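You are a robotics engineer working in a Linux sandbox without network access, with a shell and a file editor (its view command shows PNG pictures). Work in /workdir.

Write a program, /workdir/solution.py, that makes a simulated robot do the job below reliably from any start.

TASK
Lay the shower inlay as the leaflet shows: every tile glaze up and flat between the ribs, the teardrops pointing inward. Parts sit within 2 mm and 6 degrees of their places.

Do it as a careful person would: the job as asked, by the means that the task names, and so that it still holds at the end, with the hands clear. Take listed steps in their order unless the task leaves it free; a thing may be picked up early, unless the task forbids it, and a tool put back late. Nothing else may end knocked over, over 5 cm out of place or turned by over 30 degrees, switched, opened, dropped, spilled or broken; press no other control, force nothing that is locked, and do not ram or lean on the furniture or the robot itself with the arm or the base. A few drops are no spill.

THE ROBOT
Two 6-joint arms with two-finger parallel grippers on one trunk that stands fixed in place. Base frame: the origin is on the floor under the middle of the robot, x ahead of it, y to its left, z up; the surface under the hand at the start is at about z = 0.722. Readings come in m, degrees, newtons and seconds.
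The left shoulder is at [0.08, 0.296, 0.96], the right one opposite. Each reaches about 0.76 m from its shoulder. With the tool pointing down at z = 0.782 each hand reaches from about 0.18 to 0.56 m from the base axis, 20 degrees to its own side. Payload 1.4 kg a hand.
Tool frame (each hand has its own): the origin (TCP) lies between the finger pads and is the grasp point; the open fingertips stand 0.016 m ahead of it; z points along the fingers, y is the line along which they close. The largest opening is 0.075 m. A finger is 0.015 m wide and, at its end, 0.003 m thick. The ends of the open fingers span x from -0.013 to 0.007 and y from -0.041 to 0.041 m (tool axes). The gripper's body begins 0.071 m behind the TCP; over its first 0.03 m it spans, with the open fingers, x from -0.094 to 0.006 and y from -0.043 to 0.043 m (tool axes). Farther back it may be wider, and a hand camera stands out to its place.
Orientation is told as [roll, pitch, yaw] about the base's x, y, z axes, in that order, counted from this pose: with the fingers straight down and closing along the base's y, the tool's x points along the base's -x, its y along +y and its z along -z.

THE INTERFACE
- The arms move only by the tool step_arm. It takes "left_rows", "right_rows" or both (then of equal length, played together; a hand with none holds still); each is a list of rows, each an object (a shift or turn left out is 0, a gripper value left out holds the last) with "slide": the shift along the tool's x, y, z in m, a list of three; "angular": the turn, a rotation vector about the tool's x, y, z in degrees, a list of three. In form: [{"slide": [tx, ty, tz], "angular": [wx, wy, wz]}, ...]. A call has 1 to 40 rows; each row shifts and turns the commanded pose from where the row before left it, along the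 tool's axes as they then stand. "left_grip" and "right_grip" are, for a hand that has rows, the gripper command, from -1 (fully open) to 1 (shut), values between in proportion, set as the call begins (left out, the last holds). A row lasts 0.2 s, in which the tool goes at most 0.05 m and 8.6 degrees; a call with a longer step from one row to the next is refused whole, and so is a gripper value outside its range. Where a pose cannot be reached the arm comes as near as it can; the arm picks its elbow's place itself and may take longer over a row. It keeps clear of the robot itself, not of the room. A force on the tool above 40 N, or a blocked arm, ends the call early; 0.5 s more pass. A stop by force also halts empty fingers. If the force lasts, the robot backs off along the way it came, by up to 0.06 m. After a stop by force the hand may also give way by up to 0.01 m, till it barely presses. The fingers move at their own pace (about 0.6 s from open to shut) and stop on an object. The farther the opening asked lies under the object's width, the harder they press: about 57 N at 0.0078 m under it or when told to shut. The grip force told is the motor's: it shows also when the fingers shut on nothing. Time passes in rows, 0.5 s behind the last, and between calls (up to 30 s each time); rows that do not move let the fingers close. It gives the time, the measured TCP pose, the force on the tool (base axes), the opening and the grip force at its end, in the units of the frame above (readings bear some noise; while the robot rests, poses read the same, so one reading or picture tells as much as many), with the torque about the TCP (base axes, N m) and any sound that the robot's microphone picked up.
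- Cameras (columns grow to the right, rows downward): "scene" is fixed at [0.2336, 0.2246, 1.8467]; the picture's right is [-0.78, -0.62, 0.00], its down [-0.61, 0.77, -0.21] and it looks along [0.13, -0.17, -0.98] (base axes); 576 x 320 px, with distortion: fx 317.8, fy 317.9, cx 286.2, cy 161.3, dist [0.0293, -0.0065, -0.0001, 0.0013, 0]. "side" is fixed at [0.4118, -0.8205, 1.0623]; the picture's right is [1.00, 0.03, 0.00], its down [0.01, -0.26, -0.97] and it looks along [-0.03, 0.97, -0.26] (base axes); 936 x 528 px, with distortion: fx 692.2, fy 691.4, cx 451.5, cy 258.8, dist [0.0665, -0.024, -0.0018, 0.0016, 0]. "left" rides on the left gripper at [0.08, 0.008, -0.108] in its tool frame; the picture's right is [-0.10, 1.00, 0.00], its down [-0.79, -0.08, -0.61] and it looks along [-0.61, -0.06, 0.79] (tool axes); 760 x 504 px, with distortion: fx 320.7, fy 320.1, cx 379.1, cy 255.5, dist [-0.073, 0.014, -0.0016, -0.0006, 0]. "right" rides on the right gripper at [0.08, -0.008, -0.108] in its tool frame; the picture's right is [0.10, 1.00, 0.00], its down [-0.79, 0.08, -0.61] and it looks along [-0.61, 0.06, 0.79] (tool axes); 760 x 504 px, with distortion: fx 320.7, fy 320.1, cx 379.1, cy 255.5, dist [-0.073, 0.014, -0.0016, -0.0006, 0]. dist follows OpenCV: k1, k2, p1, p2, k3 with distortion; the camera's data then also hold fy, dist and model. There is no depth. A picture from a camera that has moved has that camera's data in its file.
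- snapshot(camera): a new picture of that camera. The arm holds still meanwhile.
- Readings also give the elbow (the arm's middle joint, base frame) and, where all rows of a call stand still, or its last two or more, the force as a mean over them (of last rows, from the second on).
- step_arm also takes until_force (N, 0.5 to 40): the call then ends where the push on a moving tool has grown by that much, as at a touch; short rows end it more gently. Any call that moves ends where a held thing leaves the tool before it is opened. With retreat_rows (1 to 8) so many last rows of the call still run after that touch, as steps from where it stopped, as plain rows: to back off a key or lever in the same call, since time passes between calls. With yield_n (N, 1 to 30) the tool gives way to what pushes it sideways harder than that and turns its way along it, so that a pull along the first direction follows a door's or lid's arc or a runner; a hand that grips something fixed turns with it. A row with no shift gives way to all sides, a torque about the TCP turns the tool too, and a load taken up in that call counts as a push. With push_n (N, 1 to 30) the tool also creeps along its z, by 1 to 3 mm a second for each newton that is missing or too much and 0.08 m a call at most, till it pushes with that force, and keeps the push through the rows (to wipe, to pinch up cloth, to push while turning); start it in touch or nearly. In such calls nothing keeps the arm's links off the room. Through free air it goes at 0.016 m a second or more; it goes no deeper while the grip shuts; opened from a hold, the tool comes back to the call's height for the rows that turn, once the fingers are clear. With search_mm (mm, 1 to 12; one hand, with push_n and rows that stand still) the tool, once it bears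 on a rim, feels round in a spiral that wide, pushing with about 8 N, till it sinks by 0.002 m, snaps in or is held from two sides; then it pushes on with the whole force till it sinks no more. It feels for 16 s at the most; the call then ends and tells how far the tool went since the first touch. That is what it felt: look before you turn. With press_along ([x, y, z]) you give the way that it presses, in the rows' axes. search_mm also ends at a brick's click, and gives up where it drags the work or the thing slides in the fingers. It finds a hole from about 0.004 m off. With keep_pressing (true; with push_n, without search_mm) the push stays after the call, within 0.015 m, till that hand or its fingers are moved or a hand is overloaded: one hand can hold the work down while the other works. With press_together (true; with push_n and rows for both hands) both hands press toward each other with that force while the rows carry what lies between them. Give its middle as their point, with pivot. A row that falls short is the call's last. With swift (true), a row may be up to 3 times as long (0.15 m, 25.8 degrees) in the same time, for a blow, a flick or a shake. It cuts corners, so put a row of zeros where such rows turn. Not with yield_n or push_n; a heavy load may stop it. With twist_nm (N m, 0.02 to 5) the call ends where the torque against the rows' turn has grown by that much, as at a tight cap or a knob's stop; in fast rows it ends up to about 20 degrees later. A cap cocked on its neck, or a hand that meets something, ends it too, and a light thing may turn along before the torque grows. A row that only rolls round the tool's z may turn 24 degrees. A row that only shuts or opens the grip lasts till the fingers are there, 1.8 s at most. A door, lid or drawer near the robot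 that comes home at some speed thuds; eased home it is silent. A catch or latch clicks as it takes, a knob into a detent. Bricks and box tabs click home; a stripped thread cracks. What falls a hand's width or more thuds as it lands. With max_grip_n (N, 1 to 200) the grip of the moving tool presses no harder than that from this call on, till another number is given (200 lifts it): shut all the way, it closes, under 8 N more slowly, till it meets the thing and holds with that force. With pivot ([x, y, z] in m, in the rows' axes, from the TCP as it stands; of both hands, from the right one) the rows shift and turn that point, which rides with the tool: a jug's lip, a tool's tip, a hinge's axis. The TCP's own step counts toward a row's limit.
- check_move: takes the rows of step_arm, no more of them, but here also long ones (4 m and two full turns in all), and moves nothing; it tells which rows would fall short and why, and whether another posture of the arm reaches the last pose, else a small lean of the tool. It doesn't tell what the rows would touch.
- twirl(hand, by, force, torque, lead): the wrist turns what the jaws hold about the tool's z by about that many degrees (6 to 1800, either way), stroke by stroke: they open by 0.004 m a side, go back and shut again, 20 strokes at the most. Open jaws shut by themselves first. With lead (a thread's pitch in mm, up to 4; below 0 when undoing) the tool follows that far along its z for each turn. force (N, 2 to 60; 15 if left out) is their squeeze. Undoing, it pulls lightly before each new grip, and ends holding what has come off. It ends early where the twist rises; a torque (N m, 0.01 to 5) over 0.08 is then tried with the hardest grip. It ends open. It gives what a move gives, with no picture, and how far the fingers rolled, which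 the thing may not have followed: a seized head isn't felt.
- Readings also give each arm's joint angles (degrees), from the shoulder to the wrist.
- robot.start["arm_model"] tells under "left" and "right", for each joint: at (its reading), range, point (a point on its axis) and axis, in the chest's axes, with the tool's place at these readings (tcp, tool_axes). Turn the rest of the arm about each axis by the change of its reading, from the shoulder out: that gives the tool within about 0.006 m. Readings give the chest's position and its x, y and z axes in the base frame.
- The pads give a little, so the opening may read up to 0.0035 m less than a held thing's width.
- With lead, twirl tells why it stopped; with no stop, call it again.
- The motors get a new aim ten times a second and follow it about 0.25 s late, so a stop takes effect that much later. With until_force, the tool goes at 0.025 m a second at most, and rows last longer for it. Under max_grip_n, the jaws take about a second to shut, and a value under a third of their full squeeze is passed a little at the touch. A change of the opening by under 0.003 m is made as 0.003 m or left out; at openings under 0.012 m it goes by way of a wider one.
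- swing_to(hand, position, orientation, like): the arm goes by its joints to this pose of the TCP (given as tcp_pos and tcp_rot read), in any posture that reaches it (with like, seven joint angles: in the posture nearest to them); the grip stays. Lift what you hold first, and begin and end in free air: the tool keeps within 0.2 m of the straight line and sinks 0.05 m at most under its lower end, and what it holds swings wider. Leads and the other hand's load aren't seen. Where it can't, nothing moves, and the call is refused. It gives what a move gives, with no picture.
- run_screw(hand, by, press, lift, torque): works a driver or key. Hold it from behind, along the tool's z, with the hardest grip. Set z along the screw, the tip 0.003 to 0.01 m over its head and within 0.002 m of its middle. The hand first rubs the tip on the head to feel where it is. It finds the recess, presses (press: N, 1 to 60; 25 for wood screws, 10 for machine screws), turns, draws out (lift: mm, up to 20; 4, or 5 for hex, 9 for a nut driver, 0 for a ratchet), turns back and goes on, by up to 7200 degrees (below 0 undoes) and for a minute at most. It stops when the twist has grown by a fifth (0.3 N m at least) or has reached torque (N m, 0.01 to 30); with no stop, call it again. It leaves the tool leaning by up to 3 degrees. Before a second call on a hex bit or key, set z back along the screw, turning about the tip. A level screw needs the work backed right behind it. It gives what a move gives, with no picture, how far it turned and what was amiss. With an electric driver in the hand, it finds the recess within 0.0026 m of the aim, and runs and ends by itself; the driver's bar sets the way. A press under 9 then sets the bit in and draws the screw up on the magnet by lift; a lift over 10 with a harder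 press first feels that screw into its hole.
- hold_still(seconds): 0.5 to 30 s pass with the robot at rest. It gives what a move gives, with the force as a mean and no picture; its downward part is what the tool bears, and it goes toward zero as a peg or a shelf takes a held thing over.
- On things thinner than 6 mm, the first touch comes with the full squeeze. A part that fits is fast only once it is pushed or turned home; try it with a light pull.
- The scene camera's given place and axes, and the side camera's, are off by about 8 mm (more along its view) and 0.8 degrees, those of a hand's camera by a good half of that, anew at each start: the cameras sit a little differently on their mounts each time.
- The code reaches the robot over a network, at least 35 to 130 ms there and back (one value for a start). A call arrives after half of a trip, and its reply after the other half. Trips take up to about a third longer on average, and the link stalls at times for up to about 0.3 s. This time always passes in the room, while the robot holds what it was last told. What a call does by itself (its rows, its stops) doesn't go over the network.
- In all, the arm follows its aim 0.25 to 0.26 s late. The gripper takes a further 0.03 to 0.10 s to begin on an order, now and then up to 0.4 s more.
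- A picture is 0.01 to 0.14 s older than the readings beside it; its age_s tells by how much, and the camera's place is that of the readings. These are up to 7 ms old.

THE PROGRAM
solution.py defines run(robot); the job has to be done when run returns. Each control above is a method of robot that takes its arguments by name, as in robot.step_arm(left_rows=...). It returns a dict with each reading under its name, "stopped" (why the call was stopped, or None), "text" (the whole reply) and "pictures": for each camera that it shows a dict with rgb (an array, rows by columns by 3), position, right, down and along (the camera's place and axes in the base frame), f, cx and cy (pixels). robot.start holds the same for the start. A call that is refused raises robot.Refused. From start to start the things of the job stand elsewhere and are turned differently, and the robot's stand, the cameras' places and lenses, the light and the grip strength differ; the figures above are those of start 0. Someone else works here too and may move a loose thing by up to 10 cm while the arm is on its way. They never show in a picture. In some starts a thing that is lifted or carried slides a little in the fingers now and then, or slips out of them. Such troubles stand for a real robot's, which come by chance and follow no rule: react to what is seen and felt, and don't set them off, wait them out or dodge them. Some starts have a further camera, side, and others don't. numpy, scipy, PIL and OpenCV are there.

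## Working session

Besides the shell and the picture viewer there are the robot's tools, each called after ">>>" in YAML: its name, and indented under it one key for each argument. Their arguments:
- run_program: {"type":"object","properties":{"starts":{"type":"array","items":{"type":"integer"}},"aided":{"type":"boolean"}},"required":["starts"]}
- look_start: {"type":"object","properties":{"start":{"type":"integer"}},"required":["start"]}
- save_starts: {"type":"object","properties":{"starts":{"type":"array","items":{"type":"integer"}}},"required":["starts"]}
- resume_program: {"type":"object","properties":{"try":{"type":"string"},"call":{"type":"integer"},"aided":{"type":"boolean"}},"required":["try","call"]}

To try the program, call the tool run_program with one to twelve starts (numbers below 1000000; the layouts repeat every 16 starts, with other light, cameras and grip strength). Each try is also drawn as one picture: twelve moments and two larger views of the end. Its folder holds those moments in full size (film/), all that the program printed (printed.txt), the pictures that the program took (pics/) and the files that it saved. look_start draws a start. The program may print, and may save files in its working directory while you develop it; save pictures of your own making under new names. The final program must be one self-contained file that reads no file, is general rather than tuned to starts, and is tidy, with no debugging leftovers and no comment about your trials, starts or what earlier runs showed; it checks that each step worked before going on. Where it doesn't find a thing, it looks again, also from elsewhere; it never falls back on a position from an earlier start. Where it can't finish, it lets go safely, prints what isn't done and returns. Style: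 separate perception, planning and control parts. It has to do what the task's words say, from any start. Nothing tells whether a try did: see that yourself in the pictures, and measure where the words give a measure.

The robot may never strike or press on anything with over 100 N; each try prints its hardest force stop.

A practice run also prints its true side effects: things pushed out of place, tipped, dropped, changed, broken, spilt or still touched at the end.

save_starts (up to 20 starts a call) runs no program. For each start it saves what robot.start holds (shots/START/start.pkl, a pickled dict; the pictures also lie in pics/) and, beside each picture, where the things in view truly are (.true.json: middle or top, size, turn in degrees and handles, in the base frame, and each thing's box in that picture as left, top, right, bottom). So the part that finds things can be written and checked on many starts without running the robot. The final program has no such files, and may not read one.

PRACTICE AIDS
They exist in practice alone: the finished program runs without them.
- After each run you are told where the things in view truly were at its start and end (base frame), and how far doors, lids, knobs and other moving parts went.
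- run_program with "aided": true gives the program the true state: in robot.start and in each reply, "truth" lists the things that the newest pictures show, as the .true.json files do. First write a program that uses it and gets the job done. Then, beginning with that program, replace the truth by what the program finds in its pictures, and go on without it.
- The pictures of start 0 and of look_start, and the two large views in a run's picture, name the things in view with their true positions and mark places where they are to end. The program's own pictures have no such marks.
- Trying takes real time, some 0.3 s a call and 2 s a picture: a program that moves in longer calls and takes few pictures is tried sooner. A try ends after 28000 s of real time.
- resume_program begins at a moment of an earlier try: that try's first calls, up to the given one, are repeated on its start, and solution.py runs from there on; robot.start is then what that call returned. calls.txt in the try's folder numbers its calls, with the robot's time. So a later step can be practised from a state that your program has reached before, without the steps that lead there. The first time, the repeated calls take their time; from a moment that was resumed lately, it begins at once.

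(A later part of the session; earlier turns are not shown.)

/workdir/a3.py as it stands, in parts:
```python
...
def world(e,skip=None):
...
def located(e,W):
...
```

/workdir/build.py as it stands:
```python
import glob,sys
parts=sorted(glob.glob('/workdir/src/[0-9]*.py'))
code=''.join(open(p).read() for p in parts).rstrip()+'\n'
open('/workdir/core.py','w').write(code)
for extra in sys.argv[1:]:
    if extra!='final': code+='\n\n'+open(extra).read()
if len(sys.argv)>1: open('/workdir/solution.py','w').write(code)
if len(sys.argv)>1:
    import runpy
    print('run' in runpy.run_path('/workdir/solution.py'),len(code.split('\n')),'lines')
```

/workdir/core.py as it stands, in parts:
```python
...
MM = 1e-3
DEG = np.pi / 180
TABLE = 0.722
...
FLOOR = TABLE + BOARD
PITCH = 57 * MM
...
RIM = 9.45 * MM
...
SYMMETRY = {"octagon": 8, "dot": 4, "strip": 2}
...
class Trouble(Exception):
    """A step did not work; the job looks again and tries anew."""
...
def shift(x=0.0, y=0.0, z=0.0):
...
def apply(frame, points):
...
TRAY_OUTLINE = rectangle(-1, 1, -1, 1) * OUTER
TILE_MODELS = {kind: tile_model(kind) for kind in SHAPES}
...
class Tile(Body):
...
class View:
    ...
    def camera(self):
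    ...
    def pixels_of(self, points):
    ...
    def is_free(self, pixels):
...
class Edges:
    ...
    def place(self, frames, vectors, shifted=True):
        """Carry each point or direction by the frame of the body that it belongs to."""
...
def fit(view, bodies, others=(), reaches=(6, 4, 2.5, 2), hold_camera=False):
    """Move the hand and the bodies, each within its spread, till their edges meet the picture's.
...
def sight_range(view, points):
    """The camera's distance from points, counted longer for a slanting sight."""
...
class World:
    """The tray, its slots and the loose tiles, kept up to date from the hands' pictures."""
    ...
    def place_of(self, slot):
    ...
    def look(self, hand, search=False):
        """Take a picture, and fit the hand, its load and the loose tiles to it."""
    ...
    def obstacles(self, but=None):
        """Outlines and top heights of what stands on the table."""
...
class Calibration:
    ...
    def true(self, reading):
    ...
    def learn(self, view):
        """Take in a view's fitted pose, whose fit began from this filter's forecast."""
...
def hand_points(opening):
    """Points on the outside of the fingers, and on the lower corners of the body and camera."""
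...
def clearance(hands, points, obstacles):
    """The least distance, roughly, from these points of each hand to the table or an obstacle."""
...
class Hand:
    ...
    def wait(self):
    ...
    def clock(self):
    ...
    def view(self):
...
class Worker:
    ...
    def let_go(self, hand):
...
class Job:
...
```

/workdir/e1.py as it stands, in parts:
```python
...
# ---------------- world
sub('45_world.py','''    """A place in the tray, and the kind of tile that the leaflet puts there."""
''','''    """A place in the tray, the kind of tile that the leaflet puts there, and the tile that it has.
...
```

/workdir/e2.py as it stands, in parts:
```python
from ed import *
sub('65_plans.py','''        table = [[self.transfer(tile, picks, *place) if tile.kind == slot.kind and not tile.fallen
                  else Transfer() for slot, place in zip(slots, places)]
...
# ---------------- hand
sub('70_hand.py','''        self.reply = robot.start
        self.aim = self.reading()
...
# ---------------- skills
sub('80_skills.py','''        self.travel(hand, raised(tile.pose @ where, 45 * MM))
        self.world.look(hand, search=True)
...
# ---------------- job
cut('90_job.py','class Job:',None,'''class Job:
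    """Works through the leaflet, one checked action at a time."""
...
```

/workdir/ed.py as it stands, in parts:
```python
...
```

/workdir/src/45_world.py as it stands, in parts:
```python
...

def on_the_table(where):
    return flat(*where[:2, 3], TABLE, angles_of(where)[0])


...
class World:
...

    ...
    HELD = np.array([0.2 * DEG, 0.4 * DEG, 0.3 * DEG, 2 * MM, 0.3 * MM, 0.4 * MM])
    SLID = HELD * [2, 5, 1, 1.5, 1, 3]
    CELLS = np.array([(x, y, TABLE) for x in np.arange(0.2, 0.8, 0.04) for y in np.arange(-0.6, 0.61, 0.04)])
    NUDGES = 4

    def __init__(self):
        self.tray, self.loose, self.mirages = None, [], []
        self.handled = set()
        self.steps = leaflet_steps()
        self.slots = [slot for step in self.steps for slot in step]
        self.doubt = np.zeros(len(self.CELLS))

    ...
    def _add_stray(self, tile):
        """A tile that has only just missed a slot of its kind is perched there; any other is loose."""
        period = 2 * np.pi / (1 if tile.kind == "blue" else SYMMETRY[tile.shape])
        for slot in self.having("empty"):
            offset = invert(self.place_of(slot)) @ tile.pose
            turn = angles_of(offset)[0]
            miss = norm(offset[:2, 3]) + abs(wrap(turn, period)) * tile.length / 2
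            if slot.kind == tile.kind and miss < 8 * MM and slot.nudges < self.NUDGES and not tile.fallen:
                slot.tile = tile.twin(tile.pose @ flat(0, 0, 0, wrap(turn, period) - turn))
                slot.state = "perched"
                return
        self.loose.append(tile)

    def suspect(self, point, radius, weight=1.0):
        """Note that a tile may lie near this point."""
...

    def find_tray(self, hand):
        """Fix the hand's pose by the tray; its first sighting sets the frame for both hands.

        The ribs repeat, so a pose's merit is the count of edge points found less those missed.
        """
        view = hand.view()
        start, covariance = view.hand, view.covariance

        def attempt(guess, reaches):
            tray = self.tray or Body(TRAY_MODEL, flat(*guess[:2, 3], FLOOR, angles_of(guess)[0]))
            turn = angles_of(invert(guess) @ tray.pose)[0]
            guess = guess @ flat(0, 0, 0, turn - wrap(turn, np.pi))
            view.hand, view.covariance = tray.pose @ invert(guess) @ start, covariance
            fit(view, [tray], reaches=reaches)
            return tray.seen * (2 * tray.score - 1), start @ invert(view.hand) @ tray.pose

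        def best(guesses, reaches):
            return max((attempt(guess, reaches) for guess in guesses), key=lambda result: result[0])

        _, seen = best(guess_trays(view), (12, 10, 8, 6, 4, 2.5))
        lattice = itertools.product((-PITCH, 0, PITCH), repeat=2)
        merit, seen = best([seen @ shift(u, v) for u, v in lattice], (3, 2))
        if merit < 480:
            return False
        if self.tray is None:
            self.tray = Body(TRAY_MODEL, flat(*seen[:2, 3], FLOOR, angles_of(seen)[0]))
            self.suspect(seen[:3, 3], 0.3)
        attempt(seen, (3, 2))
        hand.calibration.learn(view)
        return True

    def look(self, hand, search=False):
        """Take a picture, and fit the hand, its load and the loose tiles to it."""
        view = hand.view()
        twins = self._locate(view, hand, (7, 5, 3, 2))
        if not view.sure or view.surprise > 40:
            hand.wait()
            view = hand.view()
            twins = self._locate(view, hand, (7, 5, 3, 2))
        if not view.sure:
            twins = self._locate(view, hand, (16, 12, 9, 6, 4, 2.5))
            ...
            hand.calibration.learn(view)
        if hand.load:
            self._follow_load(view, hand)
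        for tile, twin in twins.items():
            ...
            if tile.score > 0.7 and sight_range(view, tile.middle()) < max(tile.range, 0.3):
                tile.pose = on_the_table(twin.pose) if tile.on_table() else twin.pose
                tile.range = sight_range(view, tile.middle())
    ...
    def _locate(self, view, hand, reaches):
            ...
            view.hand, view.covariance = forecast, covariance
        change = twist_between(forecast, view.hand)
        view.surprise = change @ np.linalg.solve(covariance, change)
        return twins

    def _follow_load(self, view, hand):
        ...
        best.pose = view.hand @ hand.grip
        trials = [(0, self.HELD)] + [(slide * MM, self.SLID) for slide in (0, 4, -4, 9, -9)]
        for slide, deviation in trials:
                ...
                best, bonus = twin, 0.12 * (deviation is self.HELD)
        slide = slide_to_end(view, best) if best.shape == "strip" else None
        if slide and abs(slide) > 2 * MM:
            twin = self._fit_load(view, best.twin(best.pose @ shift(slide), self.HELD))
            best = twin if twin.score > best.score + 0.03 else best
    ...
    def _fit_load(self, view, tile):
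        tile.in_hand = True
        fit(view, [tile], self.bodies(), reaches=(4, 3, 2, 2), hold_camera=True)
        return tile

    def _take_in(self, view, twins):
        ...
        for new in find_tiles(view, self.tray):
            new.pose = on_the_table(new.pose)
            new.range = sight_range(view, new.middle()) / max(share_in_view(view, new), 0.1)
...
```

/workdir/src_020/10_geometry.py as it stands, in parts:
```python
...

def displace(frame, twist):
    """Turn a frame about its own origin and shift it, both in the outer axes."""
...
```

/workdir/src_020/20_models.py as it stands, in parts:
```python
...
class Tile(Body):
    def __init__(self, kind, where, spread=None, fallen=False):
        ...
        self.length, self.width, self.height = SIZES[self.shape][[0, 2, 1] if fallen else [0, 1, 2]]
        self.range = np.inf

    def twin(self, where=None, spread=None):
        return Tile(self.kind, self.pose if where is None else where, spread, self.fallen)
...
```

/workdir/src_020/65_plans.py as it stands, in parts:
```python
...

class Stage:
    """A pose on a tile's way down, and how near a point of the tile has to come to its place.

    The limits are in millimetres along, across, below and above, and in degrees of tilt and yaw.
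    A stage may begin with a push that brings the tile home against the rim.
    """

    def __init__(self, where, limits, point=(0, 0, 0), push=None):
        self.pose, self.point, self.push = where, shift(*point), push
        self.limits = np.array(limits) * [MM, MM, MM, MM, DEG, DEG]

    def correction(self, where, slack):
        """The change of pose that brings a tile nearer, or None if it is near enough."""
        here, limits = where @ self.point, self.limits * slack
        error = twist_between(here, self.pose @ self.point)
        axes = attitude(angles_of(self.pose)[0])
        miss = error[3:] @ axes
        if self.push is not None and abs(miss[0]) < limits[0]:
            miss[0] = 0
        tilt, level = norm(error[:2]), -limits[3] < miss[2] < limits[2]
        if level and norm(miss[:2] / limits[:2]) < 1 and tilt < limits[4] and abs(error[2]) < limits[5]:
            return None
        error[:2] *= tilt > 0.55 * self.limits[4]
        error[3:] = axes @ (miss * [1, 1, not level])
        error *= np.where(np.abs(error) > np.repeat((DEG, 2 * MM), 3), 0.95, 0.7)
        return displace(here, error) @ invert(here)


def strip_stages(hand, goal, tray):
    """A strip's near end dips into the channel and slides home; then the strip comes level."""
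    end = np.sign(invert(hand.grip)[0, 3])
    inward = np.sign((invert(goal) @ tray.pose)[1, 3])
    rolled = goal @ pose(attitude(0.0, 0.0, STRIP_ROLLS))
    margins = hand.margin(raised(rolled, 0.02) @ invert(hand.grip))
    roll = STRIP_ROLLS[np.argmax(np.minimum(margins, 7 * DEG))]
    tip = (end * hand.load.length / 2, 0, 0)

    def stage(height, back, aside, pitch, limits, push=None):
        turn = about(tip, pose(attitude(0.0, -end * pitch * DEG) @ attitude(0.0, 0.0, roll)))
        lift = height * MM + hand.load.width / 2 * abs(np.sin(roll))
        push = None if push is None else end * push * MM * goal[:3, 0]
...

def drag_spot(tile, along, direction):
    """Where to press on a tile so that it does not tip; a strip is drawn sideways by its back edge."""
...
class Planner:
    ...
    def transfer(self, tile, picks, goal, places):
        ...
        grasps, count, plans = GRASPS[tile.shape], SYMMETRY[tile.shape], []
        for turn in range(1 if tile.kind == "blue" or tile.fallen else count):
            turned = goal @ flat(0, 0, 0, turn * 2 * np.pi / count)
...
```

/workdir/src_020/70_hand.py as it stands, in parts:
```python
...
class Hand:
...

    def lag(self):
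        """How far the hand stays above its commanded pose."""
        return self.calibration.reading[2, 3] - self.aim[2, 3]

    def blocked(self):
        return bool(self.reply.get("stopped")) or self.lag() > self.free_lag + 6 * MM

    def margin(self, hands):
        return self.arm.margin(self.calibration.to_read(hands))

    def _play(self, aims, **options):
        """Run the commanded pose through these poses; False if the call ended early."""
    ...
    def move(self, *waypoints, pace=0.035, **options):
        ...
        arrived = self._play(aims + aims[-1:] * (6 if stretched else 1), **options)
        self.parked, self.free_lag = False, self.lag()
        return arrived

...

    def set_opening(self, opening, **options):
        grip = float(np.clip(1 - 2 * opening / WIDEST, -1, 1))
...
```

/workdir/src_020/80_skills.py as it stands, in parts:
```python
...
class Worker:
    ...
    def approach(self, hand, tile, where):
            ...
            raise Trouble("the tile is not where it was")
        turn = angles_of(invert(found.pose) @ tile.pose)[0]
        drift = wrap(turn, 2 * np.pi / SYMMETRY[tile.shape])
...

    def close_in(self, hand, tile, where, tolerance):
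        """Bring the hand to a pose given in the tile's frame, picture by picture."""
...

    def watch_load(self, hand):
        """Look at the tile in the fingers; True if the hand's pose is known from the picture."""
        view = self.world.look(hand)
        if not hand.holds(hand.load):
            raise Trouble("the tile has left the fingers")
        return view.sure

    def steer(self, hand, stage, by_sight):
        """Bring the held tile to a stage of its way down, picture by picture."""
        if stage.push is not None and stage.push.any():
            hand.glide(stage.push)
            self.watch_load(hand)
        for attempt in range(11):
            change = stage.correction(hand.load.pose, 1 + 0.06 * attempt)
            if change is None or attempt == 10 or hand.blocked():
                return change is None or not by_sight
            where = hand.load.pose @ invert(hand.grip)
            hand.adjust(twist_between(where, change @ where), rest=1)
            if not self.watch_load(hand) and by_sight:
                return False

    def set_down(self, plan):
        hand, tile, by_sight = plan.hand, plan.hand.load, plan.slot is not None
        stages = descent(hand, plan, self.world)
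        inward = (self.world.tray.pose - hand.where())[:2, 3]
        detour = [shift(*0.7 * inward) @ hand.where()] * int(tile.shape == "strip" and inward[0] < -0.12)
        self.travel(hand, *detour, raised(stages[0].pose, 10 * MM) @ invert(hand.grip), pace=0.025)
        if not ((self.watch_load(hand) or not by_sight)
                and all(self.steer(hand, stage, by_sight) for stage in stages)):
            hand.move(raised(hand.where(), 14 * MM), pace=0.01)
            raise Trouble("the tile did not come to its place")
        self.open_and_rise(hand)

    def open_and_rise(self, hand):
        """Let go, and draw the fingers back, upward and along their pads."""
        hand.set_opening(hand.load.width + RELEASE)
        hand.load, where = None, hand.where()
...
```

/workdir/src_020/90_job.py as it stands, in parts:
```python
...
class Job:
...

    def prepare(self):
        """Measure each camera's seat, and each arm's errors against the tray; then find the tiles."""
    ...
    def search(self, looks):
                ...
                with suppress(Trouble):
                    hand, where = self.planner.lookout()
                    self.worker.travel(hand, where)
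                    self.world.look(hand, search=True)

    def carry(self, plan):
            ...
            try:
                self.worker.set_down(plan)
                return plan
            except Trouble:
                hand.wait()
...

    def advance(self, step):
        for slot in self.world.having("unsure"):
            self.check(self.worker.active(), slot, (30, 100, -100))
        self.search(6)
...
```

```bash
cd /workdir && python - <<'E'
from ed import *
# --- in-hand depth of strips
sub('45_world.py','''    SLID = HELD * [2, 5, 1, 1.5, 1, 3]
''','''    SLID = HELD * [2, 5, 1, 1.5, 1, 3]
    FRESH_STRIP = HELD * [1, 1, 1, 1, 1, 5]
''')
cut('45_world.py','''        trials = [(0, self.HELD)] + [(slide''','''        slide = slide_to_end(view, best)''','''        held = self.FRESH_STRIP if best.shape == "strip" and not hand.grip_seen else self.HELD
        for slide, deviation in [(0, held)] + [(slide * MM, self.SLID) for slide in (0, 4, -4, 9, -9)]:
            if best.score + bonus > 0.87:
                break
            twin = self._fit_load(view, best.twin(view.hand @ shift(slide) @ hand.grip, deviation))
            if twin.seen >= 8 and twin.score > best.score + bonus:
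                best, bonus = twin, 0.12 * (deviation is held)
''')
sub('45_world.py','''best.twin(best.pose @ shift(slide), self.HELD))''','''best.twin(best.pose @ shift(slide), held))''')
sub('45_world.py','''        fit(view, [tile], self.bodies(), reaches=(4, 3, 2, 2), hold_camera=True)
        return tile''','''        fit(view, [tile], self.bodies(), reaches=(5, 4, 3, 2, 2, 2), hold_camera=True)
        return tile''')
E
python build.py; sed -i 's/^F=.*/F=[None,(2,2)];R=[]/' d5.py; python d5.py; python d4.py
```

```text
30:23 slant-0.16 (+0.4  3.2) (+0.3  4.3)
30:38 slant+0.82 (-4.3  5.0) (-3.6  5.6)
31:24 slant+0.36 (-0.9  5.1) (-0.6  5.7)
31:47 slant+0.94 (-1.1  5.8) (-0.4  6.4)
32:20 slant-0.13 (+0.1 -1.7) (+0.1 -3.5)
32:32 slant+0.61 (-0.1  5.0) (+0.4  5.6)
33:19 slant+0.09 (-0.6  4.1) (-0.1  6.2)
33:45 slant+0.91 (+1.3  7.0) (+2.0  7.6)
34:18 slant+0.01 (-0.0  3.0) (+0.0  3.9)
34:31 slant+0.10 (-0.4  4.6) (-0.2  5.6)
35:20 slant+0.03 (+0.3  1.8) (+0.2  1.8)
35:31 slant+0.35 (-0.6  4.3) (+0.1  5.7)
36:17 slant-0.13 (+0.1  5.1) (+0.1  6.5)
36:32 slant+0.06 (-0.4  1.4) (-0.4  1.7)
37:20 slant+0.40 (-4.1  3.8) (-3.9  4.2)
37:39 slant+0.74 (+1.2  4.5) (-1.5  2.3)
38:16 slant+1.19 (-0.8  4.6) (-0.5  4.8)
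39:31 slant+0.72 (-0.9  5.3) (+0.2  6.5)
40:24 slant+0.09 (-0.3  4.9) (-0.2  5.4)
40:47 slant+0.34 (-0.6  4.6) (+0.2  6.2)
41:20 slant+0.05 (-1.1  2.0) (-0.4  2.3)
41:29 slant+0.03 (-0.1  3.4) (+0.1  4.9)
[-0.59 -0.36] [1.3  1.23] [-4.33 -3.88] [1.34 2.03]
1912:13 52> [47, 52] sc 0.84 0.96 | 1912:29 52> [51] sc 0.82 0.86 | 
192:12 82> [82] sc 0.89 0.95 | 192:24 71> [68] sc 0.83 0.91 | 192:56 68> [68] sc 0.89 1.00 | 
193:24 53> [53] sc 0.92 1.00 | 193:37 61> [61, 58] sc 0.77 0.87 | 193:64 55> [54] sc 0.85 0.91 | 

197:48 72> [73] sc 0.94 0.95 | 
199:26 67> [67, 69] sc 0.79 0.96 | 199:48 51> [52] sc 0.86 0.92 | 
2030:19 56> [54] sc 0.79 0.89 | 2030:32 66> [73] sc 0.79 0.96 | 
2031:18 63> [62] sc 0.88 0.96 | 2031:42 69> [70] sc 0.82 0.90 | 
2032:16 54> [54] sc 0.83 0.93 | 2032:27 75> [77] sc 0.76 0.96 | 
2033:14 50> [50] sc 0.81 0.91 | 2033:33 60> [64] sc 1.00 1.00 | 2033:41 68> [68] sc 0.79 0.93 | 
2034:15 52> [51] sc 0.78 0.96 | 2034:25 49> [49] sc 0.77 0.94 | 
2035:17 51> [51] sc 0.93 0.99 | 2035:26 62> [62] sc 0.85 0.89 | 
2036:12 51> [51] sc 0.89 0.93 | 2036:23 77> [78] sc 0.94 0.97 | 2036:29 50> [51] sc 0.79 0.81 | 
2037:13 60> [58] sc 0.81 0.95 | 2037:34 72> [76, 73] sc 0.80 0.85 | 
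2038:12 83> [83] sc 0.80 0.91 | 2038:30 79> [79] sc 0.79 0.93 | 2038:67 63> [63] sc 0.82 0.93 | 2038:105 62> [61] sc 0.79 0.95 | 
2039:26 72> [73] sc 0.78 0.98 | 
2040:14 67> [69] sc 0.95 0.97 | 2040:20 50> [50] sc 0.89 0.94 | 2040:42 64> [63, 61] sc 0.79 0.94 | 
2041:16 53> [52] sc 0.93 0.97 | 2041:26 51> [51] sc 0.91 0.97 | 
```

```bash
cd /workdir && python - <<'E'
from ed import *
cut('65_plans.py','class Stage:','def drag_spot(','''class Stage:
    """A pose on a tile's way down, and how near a point of the tile has to come to its place.

    The limits are in millimetres along, across, below and above, and in degrees of tilt and yaw.
    The leeway is the height over the pose that will do once the hand rests on something.
    """

    def __init__(self, where, limits, point=(0, 0, 0), leeway=0.0):
        self.pose, self.point, self.leeway = where, shift(*point), leeway
        self.limits = np.array(limits) * [MM, MM, MM, MM, DEG, DEG]
        self.push = None

    def correction(self, where, slack, resting):
        """The change of pose that brings a tile nearer, or None if it is near enough."""
        here, limits = where @ self.point, self.limits * slack
        error = twist_between(here, self.pose @ self.point)
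        axes = attitude(angles_of(self.pose)[0])
        miss = error[3:] @ axes * [np.isfinite(limits[0]), 1, 1]
        tilt, level = norm(error[:2]), -max(limits[3], self.leeway * resting) < miss[2] < limits[2]
        if level and norm(miss[:2] / limits[:2]) < 1 and tilt < limits[4] and abs(error[2]) < limits[5]:
            return None
        error[:2] *= tilt > 0.55 * self.limits[4]
        error[3:] = axes @ (miss * [1, 1, not level])
        error *= np.where(np.abs(error) > np.repeat((DEG, 2 * MM), 3), 0.95, 0.7)
        return displace(here, error) @ invert(here)


def strip_stages(hand, goal, tray):
    """A strip's near end dips into the channel and is pushed home; then the strip comes level.

    The more slanting the camera's sight of that end is, the farther from the rim it dips in.
    """
    end = np.sign(invert(hand.grip)[0, 3])
    inward = np.sign((invert(goal) @ tray.pose)[1, 3])
    rolled = goal @ pose(attitude(0.0, 0.0, STRIP_ROLLS))
    margins = hand.margin(raised(rolled, 0.02) @ invert(hand.grip))
    roll = STRIP_ROLLS[np.argmax(np.minimum(margins, 7 * DEG))]
    tip = np.array([end * hand.load.length / 2, 0, 0])
    sight = (invert(hand.grip) @ hand.mount)[:3, 3] - tip
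    gap = 4 + 4 * np.clip(end * sight[0] / sight[2], 0, 1)

    def stage(height, back, aside, pitch, limits):
        turn = about(tip, pose(attitude(0.0, -end * pitch * DEG) @ attitude(0.0, 0.0, roll)))
        lift = height * MM + hand.load.width / 2 * abs(np.sin(roll))
        where = goal @ shift(-end * back * MM, inward * aside * MM, lift) @ turn
        return Stage(where, limits, tip, RIM - 2.5 * MM - lift)

    stages = [stage(13, gap, 0.6, 4, (2, 1.0, 1.5, 3, 1.4, 0.4)),
              stage(3, gap, 0.2, 4, (2.5, 1.3, 2, 1.5, 1.4, 0.4)),
              stage(3, 0, 0, 3.5, (np.inf, 1.3, 3.5, 2.5, 1.6, 0.35)),
              stage(1.6, 0, 0, 0, (np.inf, 1.3, 2.5, 1.6, 1.2, 0.5))]
    stages[2].push = end * (gap + 4) * MM * goal[:3, 0]
    return stages


def descent(hand, plan, world):
    """The stages by which the tile in a hand comes down to where it is let go."""
    tile = hand.load
    if plan.slot is None:
        return [Stage(raised(plan.goal, 1.5 * MM), (4, 4, 1.5, 1.5, 2.5, 4), leeway=6 * MM)]
    goal = turned_like(world.place_of(plan.slot), plan.goal, SYMMETRY[tile.shape])
    if tile.shape == "strip":
        return strip_stages(hand, goal, world.tray)
    heights = np.arange(LOWEST, 13 * MM, 0.25 * MM)
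    hands = np.array([raised(goal, height) for height in heights]) @ invert(hand.grip)
    gaps = clearance(hands, hand_points(tile.width + RELEASE), world.obstacles())
    height = heights[np.argmax(np.minimum(gaps, 1.5 * MM))]
    return [Stage(raised(goal, 14 * MM), (1.5, 1.5, 2.5, 4, 1.8, 2)),
            Stage(raised(goal, height), (0.55, 0.55, 1.2, 2, 1.8, 1.2))]


''')
sub('10_geometry.py','''def displace(frame, twist):''','''def turned_like(frame, other, symmetry):
    """The frame turned by whole steps of its symmetry, so that it lies most like the other."""
    turn = angles_of(invert(frame) @ other)[0]
    return frame @ flat(0, 0, 0, turn - wrap(turn, 2 * np.pi / symmetry))


def displace(frame, twist):''')
cut('70_hand.py','''    def lag(self):''','''    def margin(self, hands):''','''    def lag(self):
        """The way from the commanded position to where the hand has stayed."""
        return (self.calibration.reading - self.aim)[:3, 3]

    def rests(self, depth=3 * MM):
        return self.lag()[2] > self.free_lag + depth

    def blocked(self):
        return bool(self.reply.get("stopped")) or self.rests(6 * MM) or norm(self.lag()[:2]) > 10 * MM

''')
sub('70_hand.py','self.parked, self.free_lag = False, self.lag()\n','self.parked, self.free_lag = False, self.lag()[2]\n')
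sub('70_hand.py','''    def set_opening(self''','''    def push(self, way):
        """Glide this way, and on till the hand stays behind its aim as it does against a stop."""
        self.glide(way)
        for _ in range(3):
            if self.lag() @ unit(way) > -3 * MM:
                self.glide(2.5 * MM * unit(way))

    def set_opening(self''')
cut('80_skills.py','''    def watch_load(self''','''    def open_and_rise''','''    def watch_load(self, hand):
        """Look at the tile in the fingers; True if the picture shows the things where they were."""
        tray = self.world.tray.pose
        view = self.world.look(hand)
        if not hand.holds(hand.load):
            raise Trouble("the tile has left the fingers")
        return view.sure and self.world.tray.pose is tray

    def steer(self, hand, stage, by_sight):
        """Bring the held tile to a stage of its way down, picture by picture."""
        if stage.push is not None:
            hand.push(stage.push)
            if not self.watch_load(hand):
                return False
        for attempt in range(11):
            change = stage.correction(hand.load.pose, 1 + 0.06 * attempt, hand.rests())
            if change is None or attempt == 10 or hand.blocked():
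                return change is None or not by_sight
            where = hand.load.pose @ invert(hand.grip)
            hand.adjust(twist_between(where, change @ where), rest=1)
            if not self.watch_load(hand) and by_sight:
                return False

    def set_down(self, plan):
        hand, tile, by_sight = plan.hand, plan.hand.load, plan.slot is not None
        above = raised(descent(hand, plan, self.world)[0].pose, 10 * MM) @ invert(hand.grip)
        inward = (self.world.tray.pose - hand.where())[:2, 3]
        detour = [shift(*0.7 * inward) @ hand.where()] * int(tile.shape == "strip" and inward[0] < -0.12)
        self.travel(hand, *detour, above, pace=0.025)
        if not ((self.watch_load(hand) or not by_sight)
                and all(self.steer(hand, stage, by_sight) for stage in descent(hand, plan, self.world))):
            hand.move(raised(hand.where(), 14 * MM), pace=0.01)
            raise Trouble("the tile did not come to its place")
        self.open_and_rise(hand)

''')
cut('80_skills.py','''        turn = angles_of(invert(found.pose) @ tile.pose)[0]''','''    def close_in(''','''        found.pose = turned_like(found.pose, tile.pose, 1 if tile.kind == "blue" else SYMMETRY[tile.shape])
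        if abs(angles_of(invert(found.pose) @ tile.pose)[0]) > 10 * DEG:
            raise Trouble("the tile has turned")
        return found

''')
E
grep -n "wrap(" src/*.py
```

```text
src/10_geometry.py:44:def wrap(angle, period=2 * np.pi):
src/10_geometry.py:51:    return frame @ flat(0, 0, 0, turn - wrap(turn, 2 * np.pi / symmetry))
src/45_world.py:121:            miss = norm(offset[:2, 3]) + abs(wrap(turn, period)) * tile.length / 2
src/45_world.py:123:                slot.tile = tile.twin(tile.pose @ flat(0, 0, 0, wrap(turn, period) - turn))
src/45_world.py:160:            guess = guess @ flat(0, 0, 0, turn - wrap(turn, np.pi))
src/60_paths.py:10:    return np.array([heading, norm(out), where[2, 3], wrap(yaw - heading), lean, roll])
```

```bash
cd /workdir && python - <<'E'
from ed import *
cut('80_skills.py','''    def watch_load(self''','''        for attempt in range(11):''','''    def watch_load(self, hand):
        """Look at the tile in the fingers; True if the hand's pose is known from the picture."""
        view = self.world.look(hand)
        if not hand.holds(hand.load):
            raise Trouble("the tile has left the fingers")
        return view.sure

    def steer(self, hand, stage, by_sight):
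        """Bring the held tile to a stage of its way down, picture by picture."""
        if stage.push is not None:
            hand.push(stage.push)
            self.watch_load(hand)
''')
sub('45_world.py','''def on_the_table(where):
    return flat(*where[:2, 3], TABLE, angles_of(where)[0])
''','''def levelled(where, height=TABLE):
    return flat(*where[:2, 3], height, angles_of(where)[0])


def surprise(forecast, covariance, found):
    change = twist_between(forecast, found)
    return change @ np.linalg.solve(covariance, change)
''')
sub('45_world.py','tile.pose = on_the_table(twin.pose)','tile.pose = levelled(twin.pose)')
sub('45_world.py','new.pose = on_the_table(new.pose)','new.pose = levelled(new.pose)')
sub('45_world.py','''        change = twist_between(forecast, view.hand)
        view.surprise = change @ np.linalg.solve(covariance, change)
''','''        view.surprise = surprise(forecast, covariance, view.hand)
''')
cut('45_world.py','''    def find_tray(self, hand):''','''        if hand.load:
            self._follow_load''','''    def find_tray(self, hand):
        """Find the tray wherever it lies; its first sighting sets the frame for both hands.

        The ribs repeat, so a pose's merit is the count of edge points found less those missed.
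        """
        view = hand.view()
        start, covariance = view.hand, view.covariance

        def attempt(guess, reaches):
            tray = self.tray or Body(TRAY_MODEL, levelled(guess, FLOOR))
            view.hand = tray.pose @ invert(turned_like(guess, tray.pose, 2)) @ start
            view.covariance, marks = covariance, [tray] + [tile.twin() for tile in self.laid()]
            fit(view, marks, reaches=reaches)
            merit = sum(mark.seen * (2 * mark.score - 1) for mark in marks)
            return merit, start @ invert(view.hand) @ tray.pose

        def best(guesses, reaches):
            return max((attempt(guess, reaches) for guess in guesses), key=lambda result: result[0])

        _, seen = best(guess_trays(view) + ([self.tray.pose] if self.tray else []), (12, 10, 8, 6, 4, 2.5))
        lattice = itertools.product((-PITCH, 0, PITCH), repeat=2)
        merit, seen = best([seen @ shift(u, v) for u, v in lattice], (3, 2))
        if merit < 480:
            return False
        if self.tray is None:
            self.tray = Body(TRAY_MODEL, levelled(seen, FLOOR))
            self.suspect(seen[:3, 3], 0.3)
        elif surprise(start, covariance, self.tray.pose @ invert(seen) @ start) > self.MOVED:
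            self._move_tray(seen)
        attempt(seen, (3, 2))
        hand.calibration.learn(view)
        self.tray_lost = False
        return True

    def _move_tray(self, seen):
        change = levelled(seen, FLOOR) @ invert(self.tray.pose)
        for body in [self.tray] + self.laid():
            body.pose = change @ body.pose

    def look(self, hand, search=False):
        """Take a picture, and fit the hand, its load and the loose tiles to it."""
        view = hand.view()
        twins = self._locate(view, hand, (7, 5, 3, 2))
        if not view.sure or view.surprise > self.MOVED / 2:
            hand.wait()
            view = hand.view()
            twins = self._locate(view, hand, (7, 5, 3, 2))
        if not view.sure:
            twins = self._locate(view, hand, (16, 12, 9, 6, 4, 2.5))
        moved = view.on_tray and view.surprise > self.MOVED
        if moved:
            self._move_tray(hand.where() @ invert(view.hand) @ self.tray.pose)
            self._locate(view, hand, (7, 5, 3, 2))
        if view.sure:
            hand.calibration.learn(view)
        self.tray_lost |= not view.on_tray and view.bodies[0].seen > 300
        if moved or self.tray_lost:
            raise Trouble("the tray is not where it was")
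''')
sub('45_world.py','''    NUDGES = 4

    def __init__(self):
        self.tray, self.loose, self.mirages = None, [], []
        self.handled = set()
''','''    NUDGES = 4
    MOVED = 80

    def __init__(self):
        self.tray, self.tray_lost = None, False
        self.loose, self.mirages, self.handled = [], [], set()
''')
cut('45_world.py','''        period = 2 * np.pi / (1 if tile.kind == "blue"''','''        self.loose.append(tile)

    def suspect''','''        for slot in self.having("empty"):
            twin = tile.twin(turned_like(tile.pose, self.place_of(slot), tile.symmetry))
            offset = invert(self.place_of(slot)) @ twin.pose
            miss = norm(offset[:2, 3]) + abs(angles_of(offset)[0]) * tile.length / 2
            if slot.kind == tile.kind and miss < 8 * MM and slot.nudges < self.NUDGES and not tile.fallen:
                slot.tile, slot.state = twin, "perched"
                return
''')
sub('20_models.py','''        self.range = np.inf

    def twin''','''        self.symmetry = 1 if kind == "blue" or fallen else SYMMETRY[self.shape]
        self.range = np.inf

    def twin''')
sub('80_skills.py','''turned_like(found.pose, tile.pose, 1 if tile.kind == "blue" else SYMMETRY[tile.shape])''','''turned_like(found.pose, tile.pose, tile.symmetry)''')
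sub('65_plans.py','''plan.goal, SYMMETRY[tile.shape])''','''plan.goal, tile.symmetry)''')
sub('65_plans.py','''range(1 if tile.kind == "blue" or tile.fallen else count)''','''range(tile.symmetry)''')
sub('90_job.py','''    def prepare(self):''','''    def keep_tray(self, hand):
        if self.world.tray_lost:
            self.find_tray(hand)

    def prepare(self):''')
sub('90_job.py','''            try:
                self.worker.set_down(plan)
''','''            try:
                self.keep_tray(hand)
                self.worker.set_down(plan)
''')
sub('90_job.py','''    def advance(self, step):
''','''    def advance(self, step):
        self.keep_tray(self.worker.active())
''')
sub('90_job.py','''                    hand, where = self.planner.lookout()
''','''                    hand, where = self.planner.lookout()
                    self.keep_tray(hand)
''')
E
grep -n "tile.kind = \|\.kind, tile\|tile.model" src/40_detect.py; python build.py
```

```text
209:        tile.kind = glaze_kind(view, tile)
212:            tile.model, tile.pose = TILE_MODELS[tile.kind], tile.pose @ flat(0, 0, 0, turn)
```

```bash
cd /workdir && python - <<'E'
from ed import *
sub('40_detect.py','''        tile.kind = glaze_kind(view, tile)
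        turn = drop_heading(view, tile) if tile.kind == "blue" else 0.0
        if tile.kind and turn is not None:
            tile.model, tile.pose = TILE_MODELS[tile.kind], tile.pose @ flat(0, 0, 0, turn)
            tiles.append(tile)
''','''        kind = glaze_kind(view, tile)
        turn = drop_heading(view, tile) if kind == "blue" else 0.0
        if kind and turn is not None:
            tiles.append(Tile(kind, tile.pose @ flat(0, 0, 0, turn)))
            tiles[-1].score = tile.score
''')
sub('45_world.py','self.tray_lost |= not','self.tray_lost = not')
sub('45_world.py','''        hand.calibration.learn(view)
        self.tray_lost = False
        return True''','''        hand.calibration.learn(view)
        return True''')
sub('90_job.py','''        if self.world.tray_lost:
            self.find_tray(hand)''','''        if self.world.tray_lost:
            self.world.tray_lost = False
            self.find_tray(hand)''')
E
python build.py; cat a3.py | head -40; grep -c "sure.0" runs/020*/log.txt
```

```text
from show import *
import re,time,core
def checks(run):
    t=open(f'runs/{run}/log.txt').read()
    for m in re.finditer(r'CHECK .* tray (\d+) (filled|NOT FILLED) (\d+) (\d+)',t): yield int(m[1]),m[2],range(int(m[3]),int(m[3])+int(m[4]))
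def world(e,skip=None):
    W=World();W.tray=Body(TRAY_MODEL,e['tray'])
    for i,(s,f) in enumerate(zip(W.slots,e['filled'])): (W.expect(s),setattr(s,'state','seated')) if f and i!=skip else None
    W.loose=[Tile(r[0],r[1],fallen=len(r)>3 and r[3]) for r in e['loose']]
    return W
def located(e,W):
    v=mkview(e)
    marks=[Body(TRAY_MODEL,e['tray'])]+[t.twin(spread=W.LAID) for t in W.laid() if share_in_view(v,t)>0]
    v.bodies=marks+[t.twin(spread=W.LOOSE) for t in W.loose if share_in_view(v,t)>.2]
    fit(v,v.bodies,reaches=(3,2),hold_camera=True);v.on_tray=agree(marks);v.sure=agree(v.bodies);return v
if __name__=='__main__':
  for run in sys.argv[1].split(','):
    run='017_start'+run if len(run)<3 else run;L=load(run)
    for si,res,ns in checks(run):
        if str(si) not in sys.argv[2].split(',') and not (sys.argv[2]=='d' and si>=14) and not (sys.argv[2]=='o' and si<14): continue
        W=world(L[ns[0]],si);s=W.slots[si];t0=time.time();S=Seating(s.kind,W.place_of(s),W.bodies());txt=''
        for n in ns:
            S.weigh(located(L[n],W));txt+=f' {S.lead():+.2f}/{S.misfits[-1]-S.misfits[:-1].min():.2f}'
        print(run[9:],si,s.kind[:3],res[:3],ns[0],txt,np.array(S.scores),int(S.is_there()),S.wrong_turn() or '',f'{time.time()-t0:.1f}s' if si<2 else '')
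runs/020_start30/log.txt:389
runs/020_start31/log.txt:321
runs/020_start32/log.txt:16
runs/020_start33/log.txt:21
runs/020_start34/log.txt:19
runs/020_start35/log.txt:24
runs/020_start36/log.txt:22
runs/020_start37/log.txt:30
runs/020_start38/log.txt:43
runs/020_start39/log.txt:346
runs/020_start40/log.txt:25
runs/020_start41/log.txt:27
```

```bash
cd /workdir && cat > d7.py <<'E'
from a3 import *
for s in (32,33,34,35,36,37,38,40,41,30):
    run=f'020_start{s}';L=load(run);txt=open(f'runs/{run}/log.txt').read();out=[]
    for m in list(re.finditer(r'  #(\d+) . sure(.)0',txt))[:45]:
        n=int(m[1]);e=L[n];W=world(e);v=located(e,W)
        if v.bodies[0].seen>60: out.append(f'{n}:{v.bodies[0].seen}/{v.bodies[0].score:.2f}')
    print(s,*out)
E
python d7.py
cat > d8.py <<'E'
from a3 import *
import types
rng=np.random.default_rng(1)
for s in (33,35,37,41):
    run=f'020_start{s}';L=load(run);out=[]
    cand=[n for n,e in enumerate(L) if n>12 and (lambda v: sight_range(v,e['tray'][:3,3])<.4 and v.camera()[2,3]-FLOOR>.165 and v.is_free(v.pixels_of(apply(e['tray'],np.c_[TRAY_OUTLINE*.7,np.zeros(4)]))).sum()>=3)(mkview(e))]
    for n in cand[::max(1,len(cand)//7)]+cand[-2:]:
        e=L[n];W=world(e);true=W.tray.pose
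        W._move_tray(flat(*rng.uniform(-.06,.06,2),0,0)@true@flat(0,0,0,rng.uniform(-15,15)*DEG))
        def view():
            v=mkview(e);v.covariance=np.diag(np.r_[[.2*DEG]*3,[.8*MM]*3]**2);return v
        H=types.SimpleNamespace(view=view,calibration=types.SimpleNamespace(learn=lambda v:0));t0=time.time()
        ok=W.find_tray(H);d=invert(true)@W.tray.pose
        out.append(f'{n}[{sum(e["filled"])}]:'+(f'{norm(d[:2,3])/MM:.1f}mm {angles_of(d)[0]/DEG:.1f}' if ok else 'no')+f' {time.time()-t0:.0f}s')
    print(s,*out,sep=' | ')
E
python d8.py
```

```text
32
33
34
35
36
37
38 4:307/0.18
40
41
30 78:269/0.03 79:299/0.03 80:295/0.03 81:291/0.03 82:303/0.03 83:295/0.04 84:429/0.05 85:320/0.03 86:260/0.03 87:225/0.06 99:216/0.04 104:1666/0.01 105:1684/0.02 106:1680/0.02 110:141/0.02 111:86/0.04 116:1576/0.02 117:1577/0.02 118:1587/0.02 119:77/0.02 120:63/0.00 121:112/0.02 123:74/0.02 124:103/0.02 125:1653/0.02 126:1659/0.01
33 | 21[0]:0.1mm 0.0 1s | 22[0]:0.2mm 0.0 1s | 57[1]:0.1mm -0.0 2s | 61[2]:0.0mm -0.1 2s | 64[2]:0.0mm -0.1 2s | 108[6]:0.3mm -0.1 2s | 117[7]:0.4mm 0.0 2s | 194[14]:0.3mm -0.1 2s | 239[17]:0.3mm -0.1 2s | 264[20]:0.0mm -0.1 2s | 239[17]:0.3mm -0.1 2s | 264[20]:0.0mm -0.1 2s
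35 | 17[0]:0.0mm -0.0 1s | 43[1]:0.4mm 0.1 1s | 89[7]:no 2s | 99[8]:0.0mm 0.0 2s | 128[12]:0.6mm -0.1 2s | 132[12]:1.0mm -0.0 2s | 146[14]:0.1mm 0.0 2s | 186[17]:0.4mm 0.1 2s | 197[18]:0.2mm -0.1 2s | 206[19]:no 2s | 206[19]:no 2s | 207[19]:0.3mm 0.1 2s
37 | 61[2]:0.0mm -0.0 2s | 89[5]:0.1mm -0.0 2s | 117[8]:0.0mm -0.1 2s | 160[14]:0.2mm -0.1 2s | 173[15]:0.3mm -0.0 2s | 183[16]:0.2mm -0.1 2s | 196[18]:0.2mm -0.1 2s | 208[19]:0.1mm -0.2 2s | 212[20]:0.2mm -0.0 2s | 209[19]:0.1mm 0.1 2s | 212[20]:0.2mm -0.0 2s
41 | 16[0]:0.1mm -0.0 1s | 41[2]:0.1mm 0.0 2s | 54[3]:0.1mm 0.0 2s | 136[13]:0.2mm -0.0 2s | 148[14]:0.1mm -0.0 2s | 154[15]:no 2s | 169[16]:0.1mm -0.1 2s | 202[19]:0.3mm 0.1 2s | 195[19]:0.2mm 0.1 2s | 202[19]:0.3mm 0.1 2s
```

```bash
cd /workdir && cat > dev_s.py <<'E'
def work(self):
    self.prepare();self.complete(self.world.steps[0])
Job.work=work
def finish2(self):
    self.let_go();P('EMPTY',[str(s)+s.state for s in self.world.steps[0] if s.state!='seated'],'t',max(h.clock() for h in self.hands))
Job.finish=finish2
Job.SECONDS=900
E
cat >> dev_common.py <<'E'
_mt=World._move_tray
def mt(self,seen):
    d=invert(self.tray.pose)@seen;P('TRAYMOVE',d[:3,3]/MM,ang(d));_mt(self,seen)
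World._move_tray=mt
E
python build.py dev_common.py dev_s.py
```

```text
True 2649 lines
```

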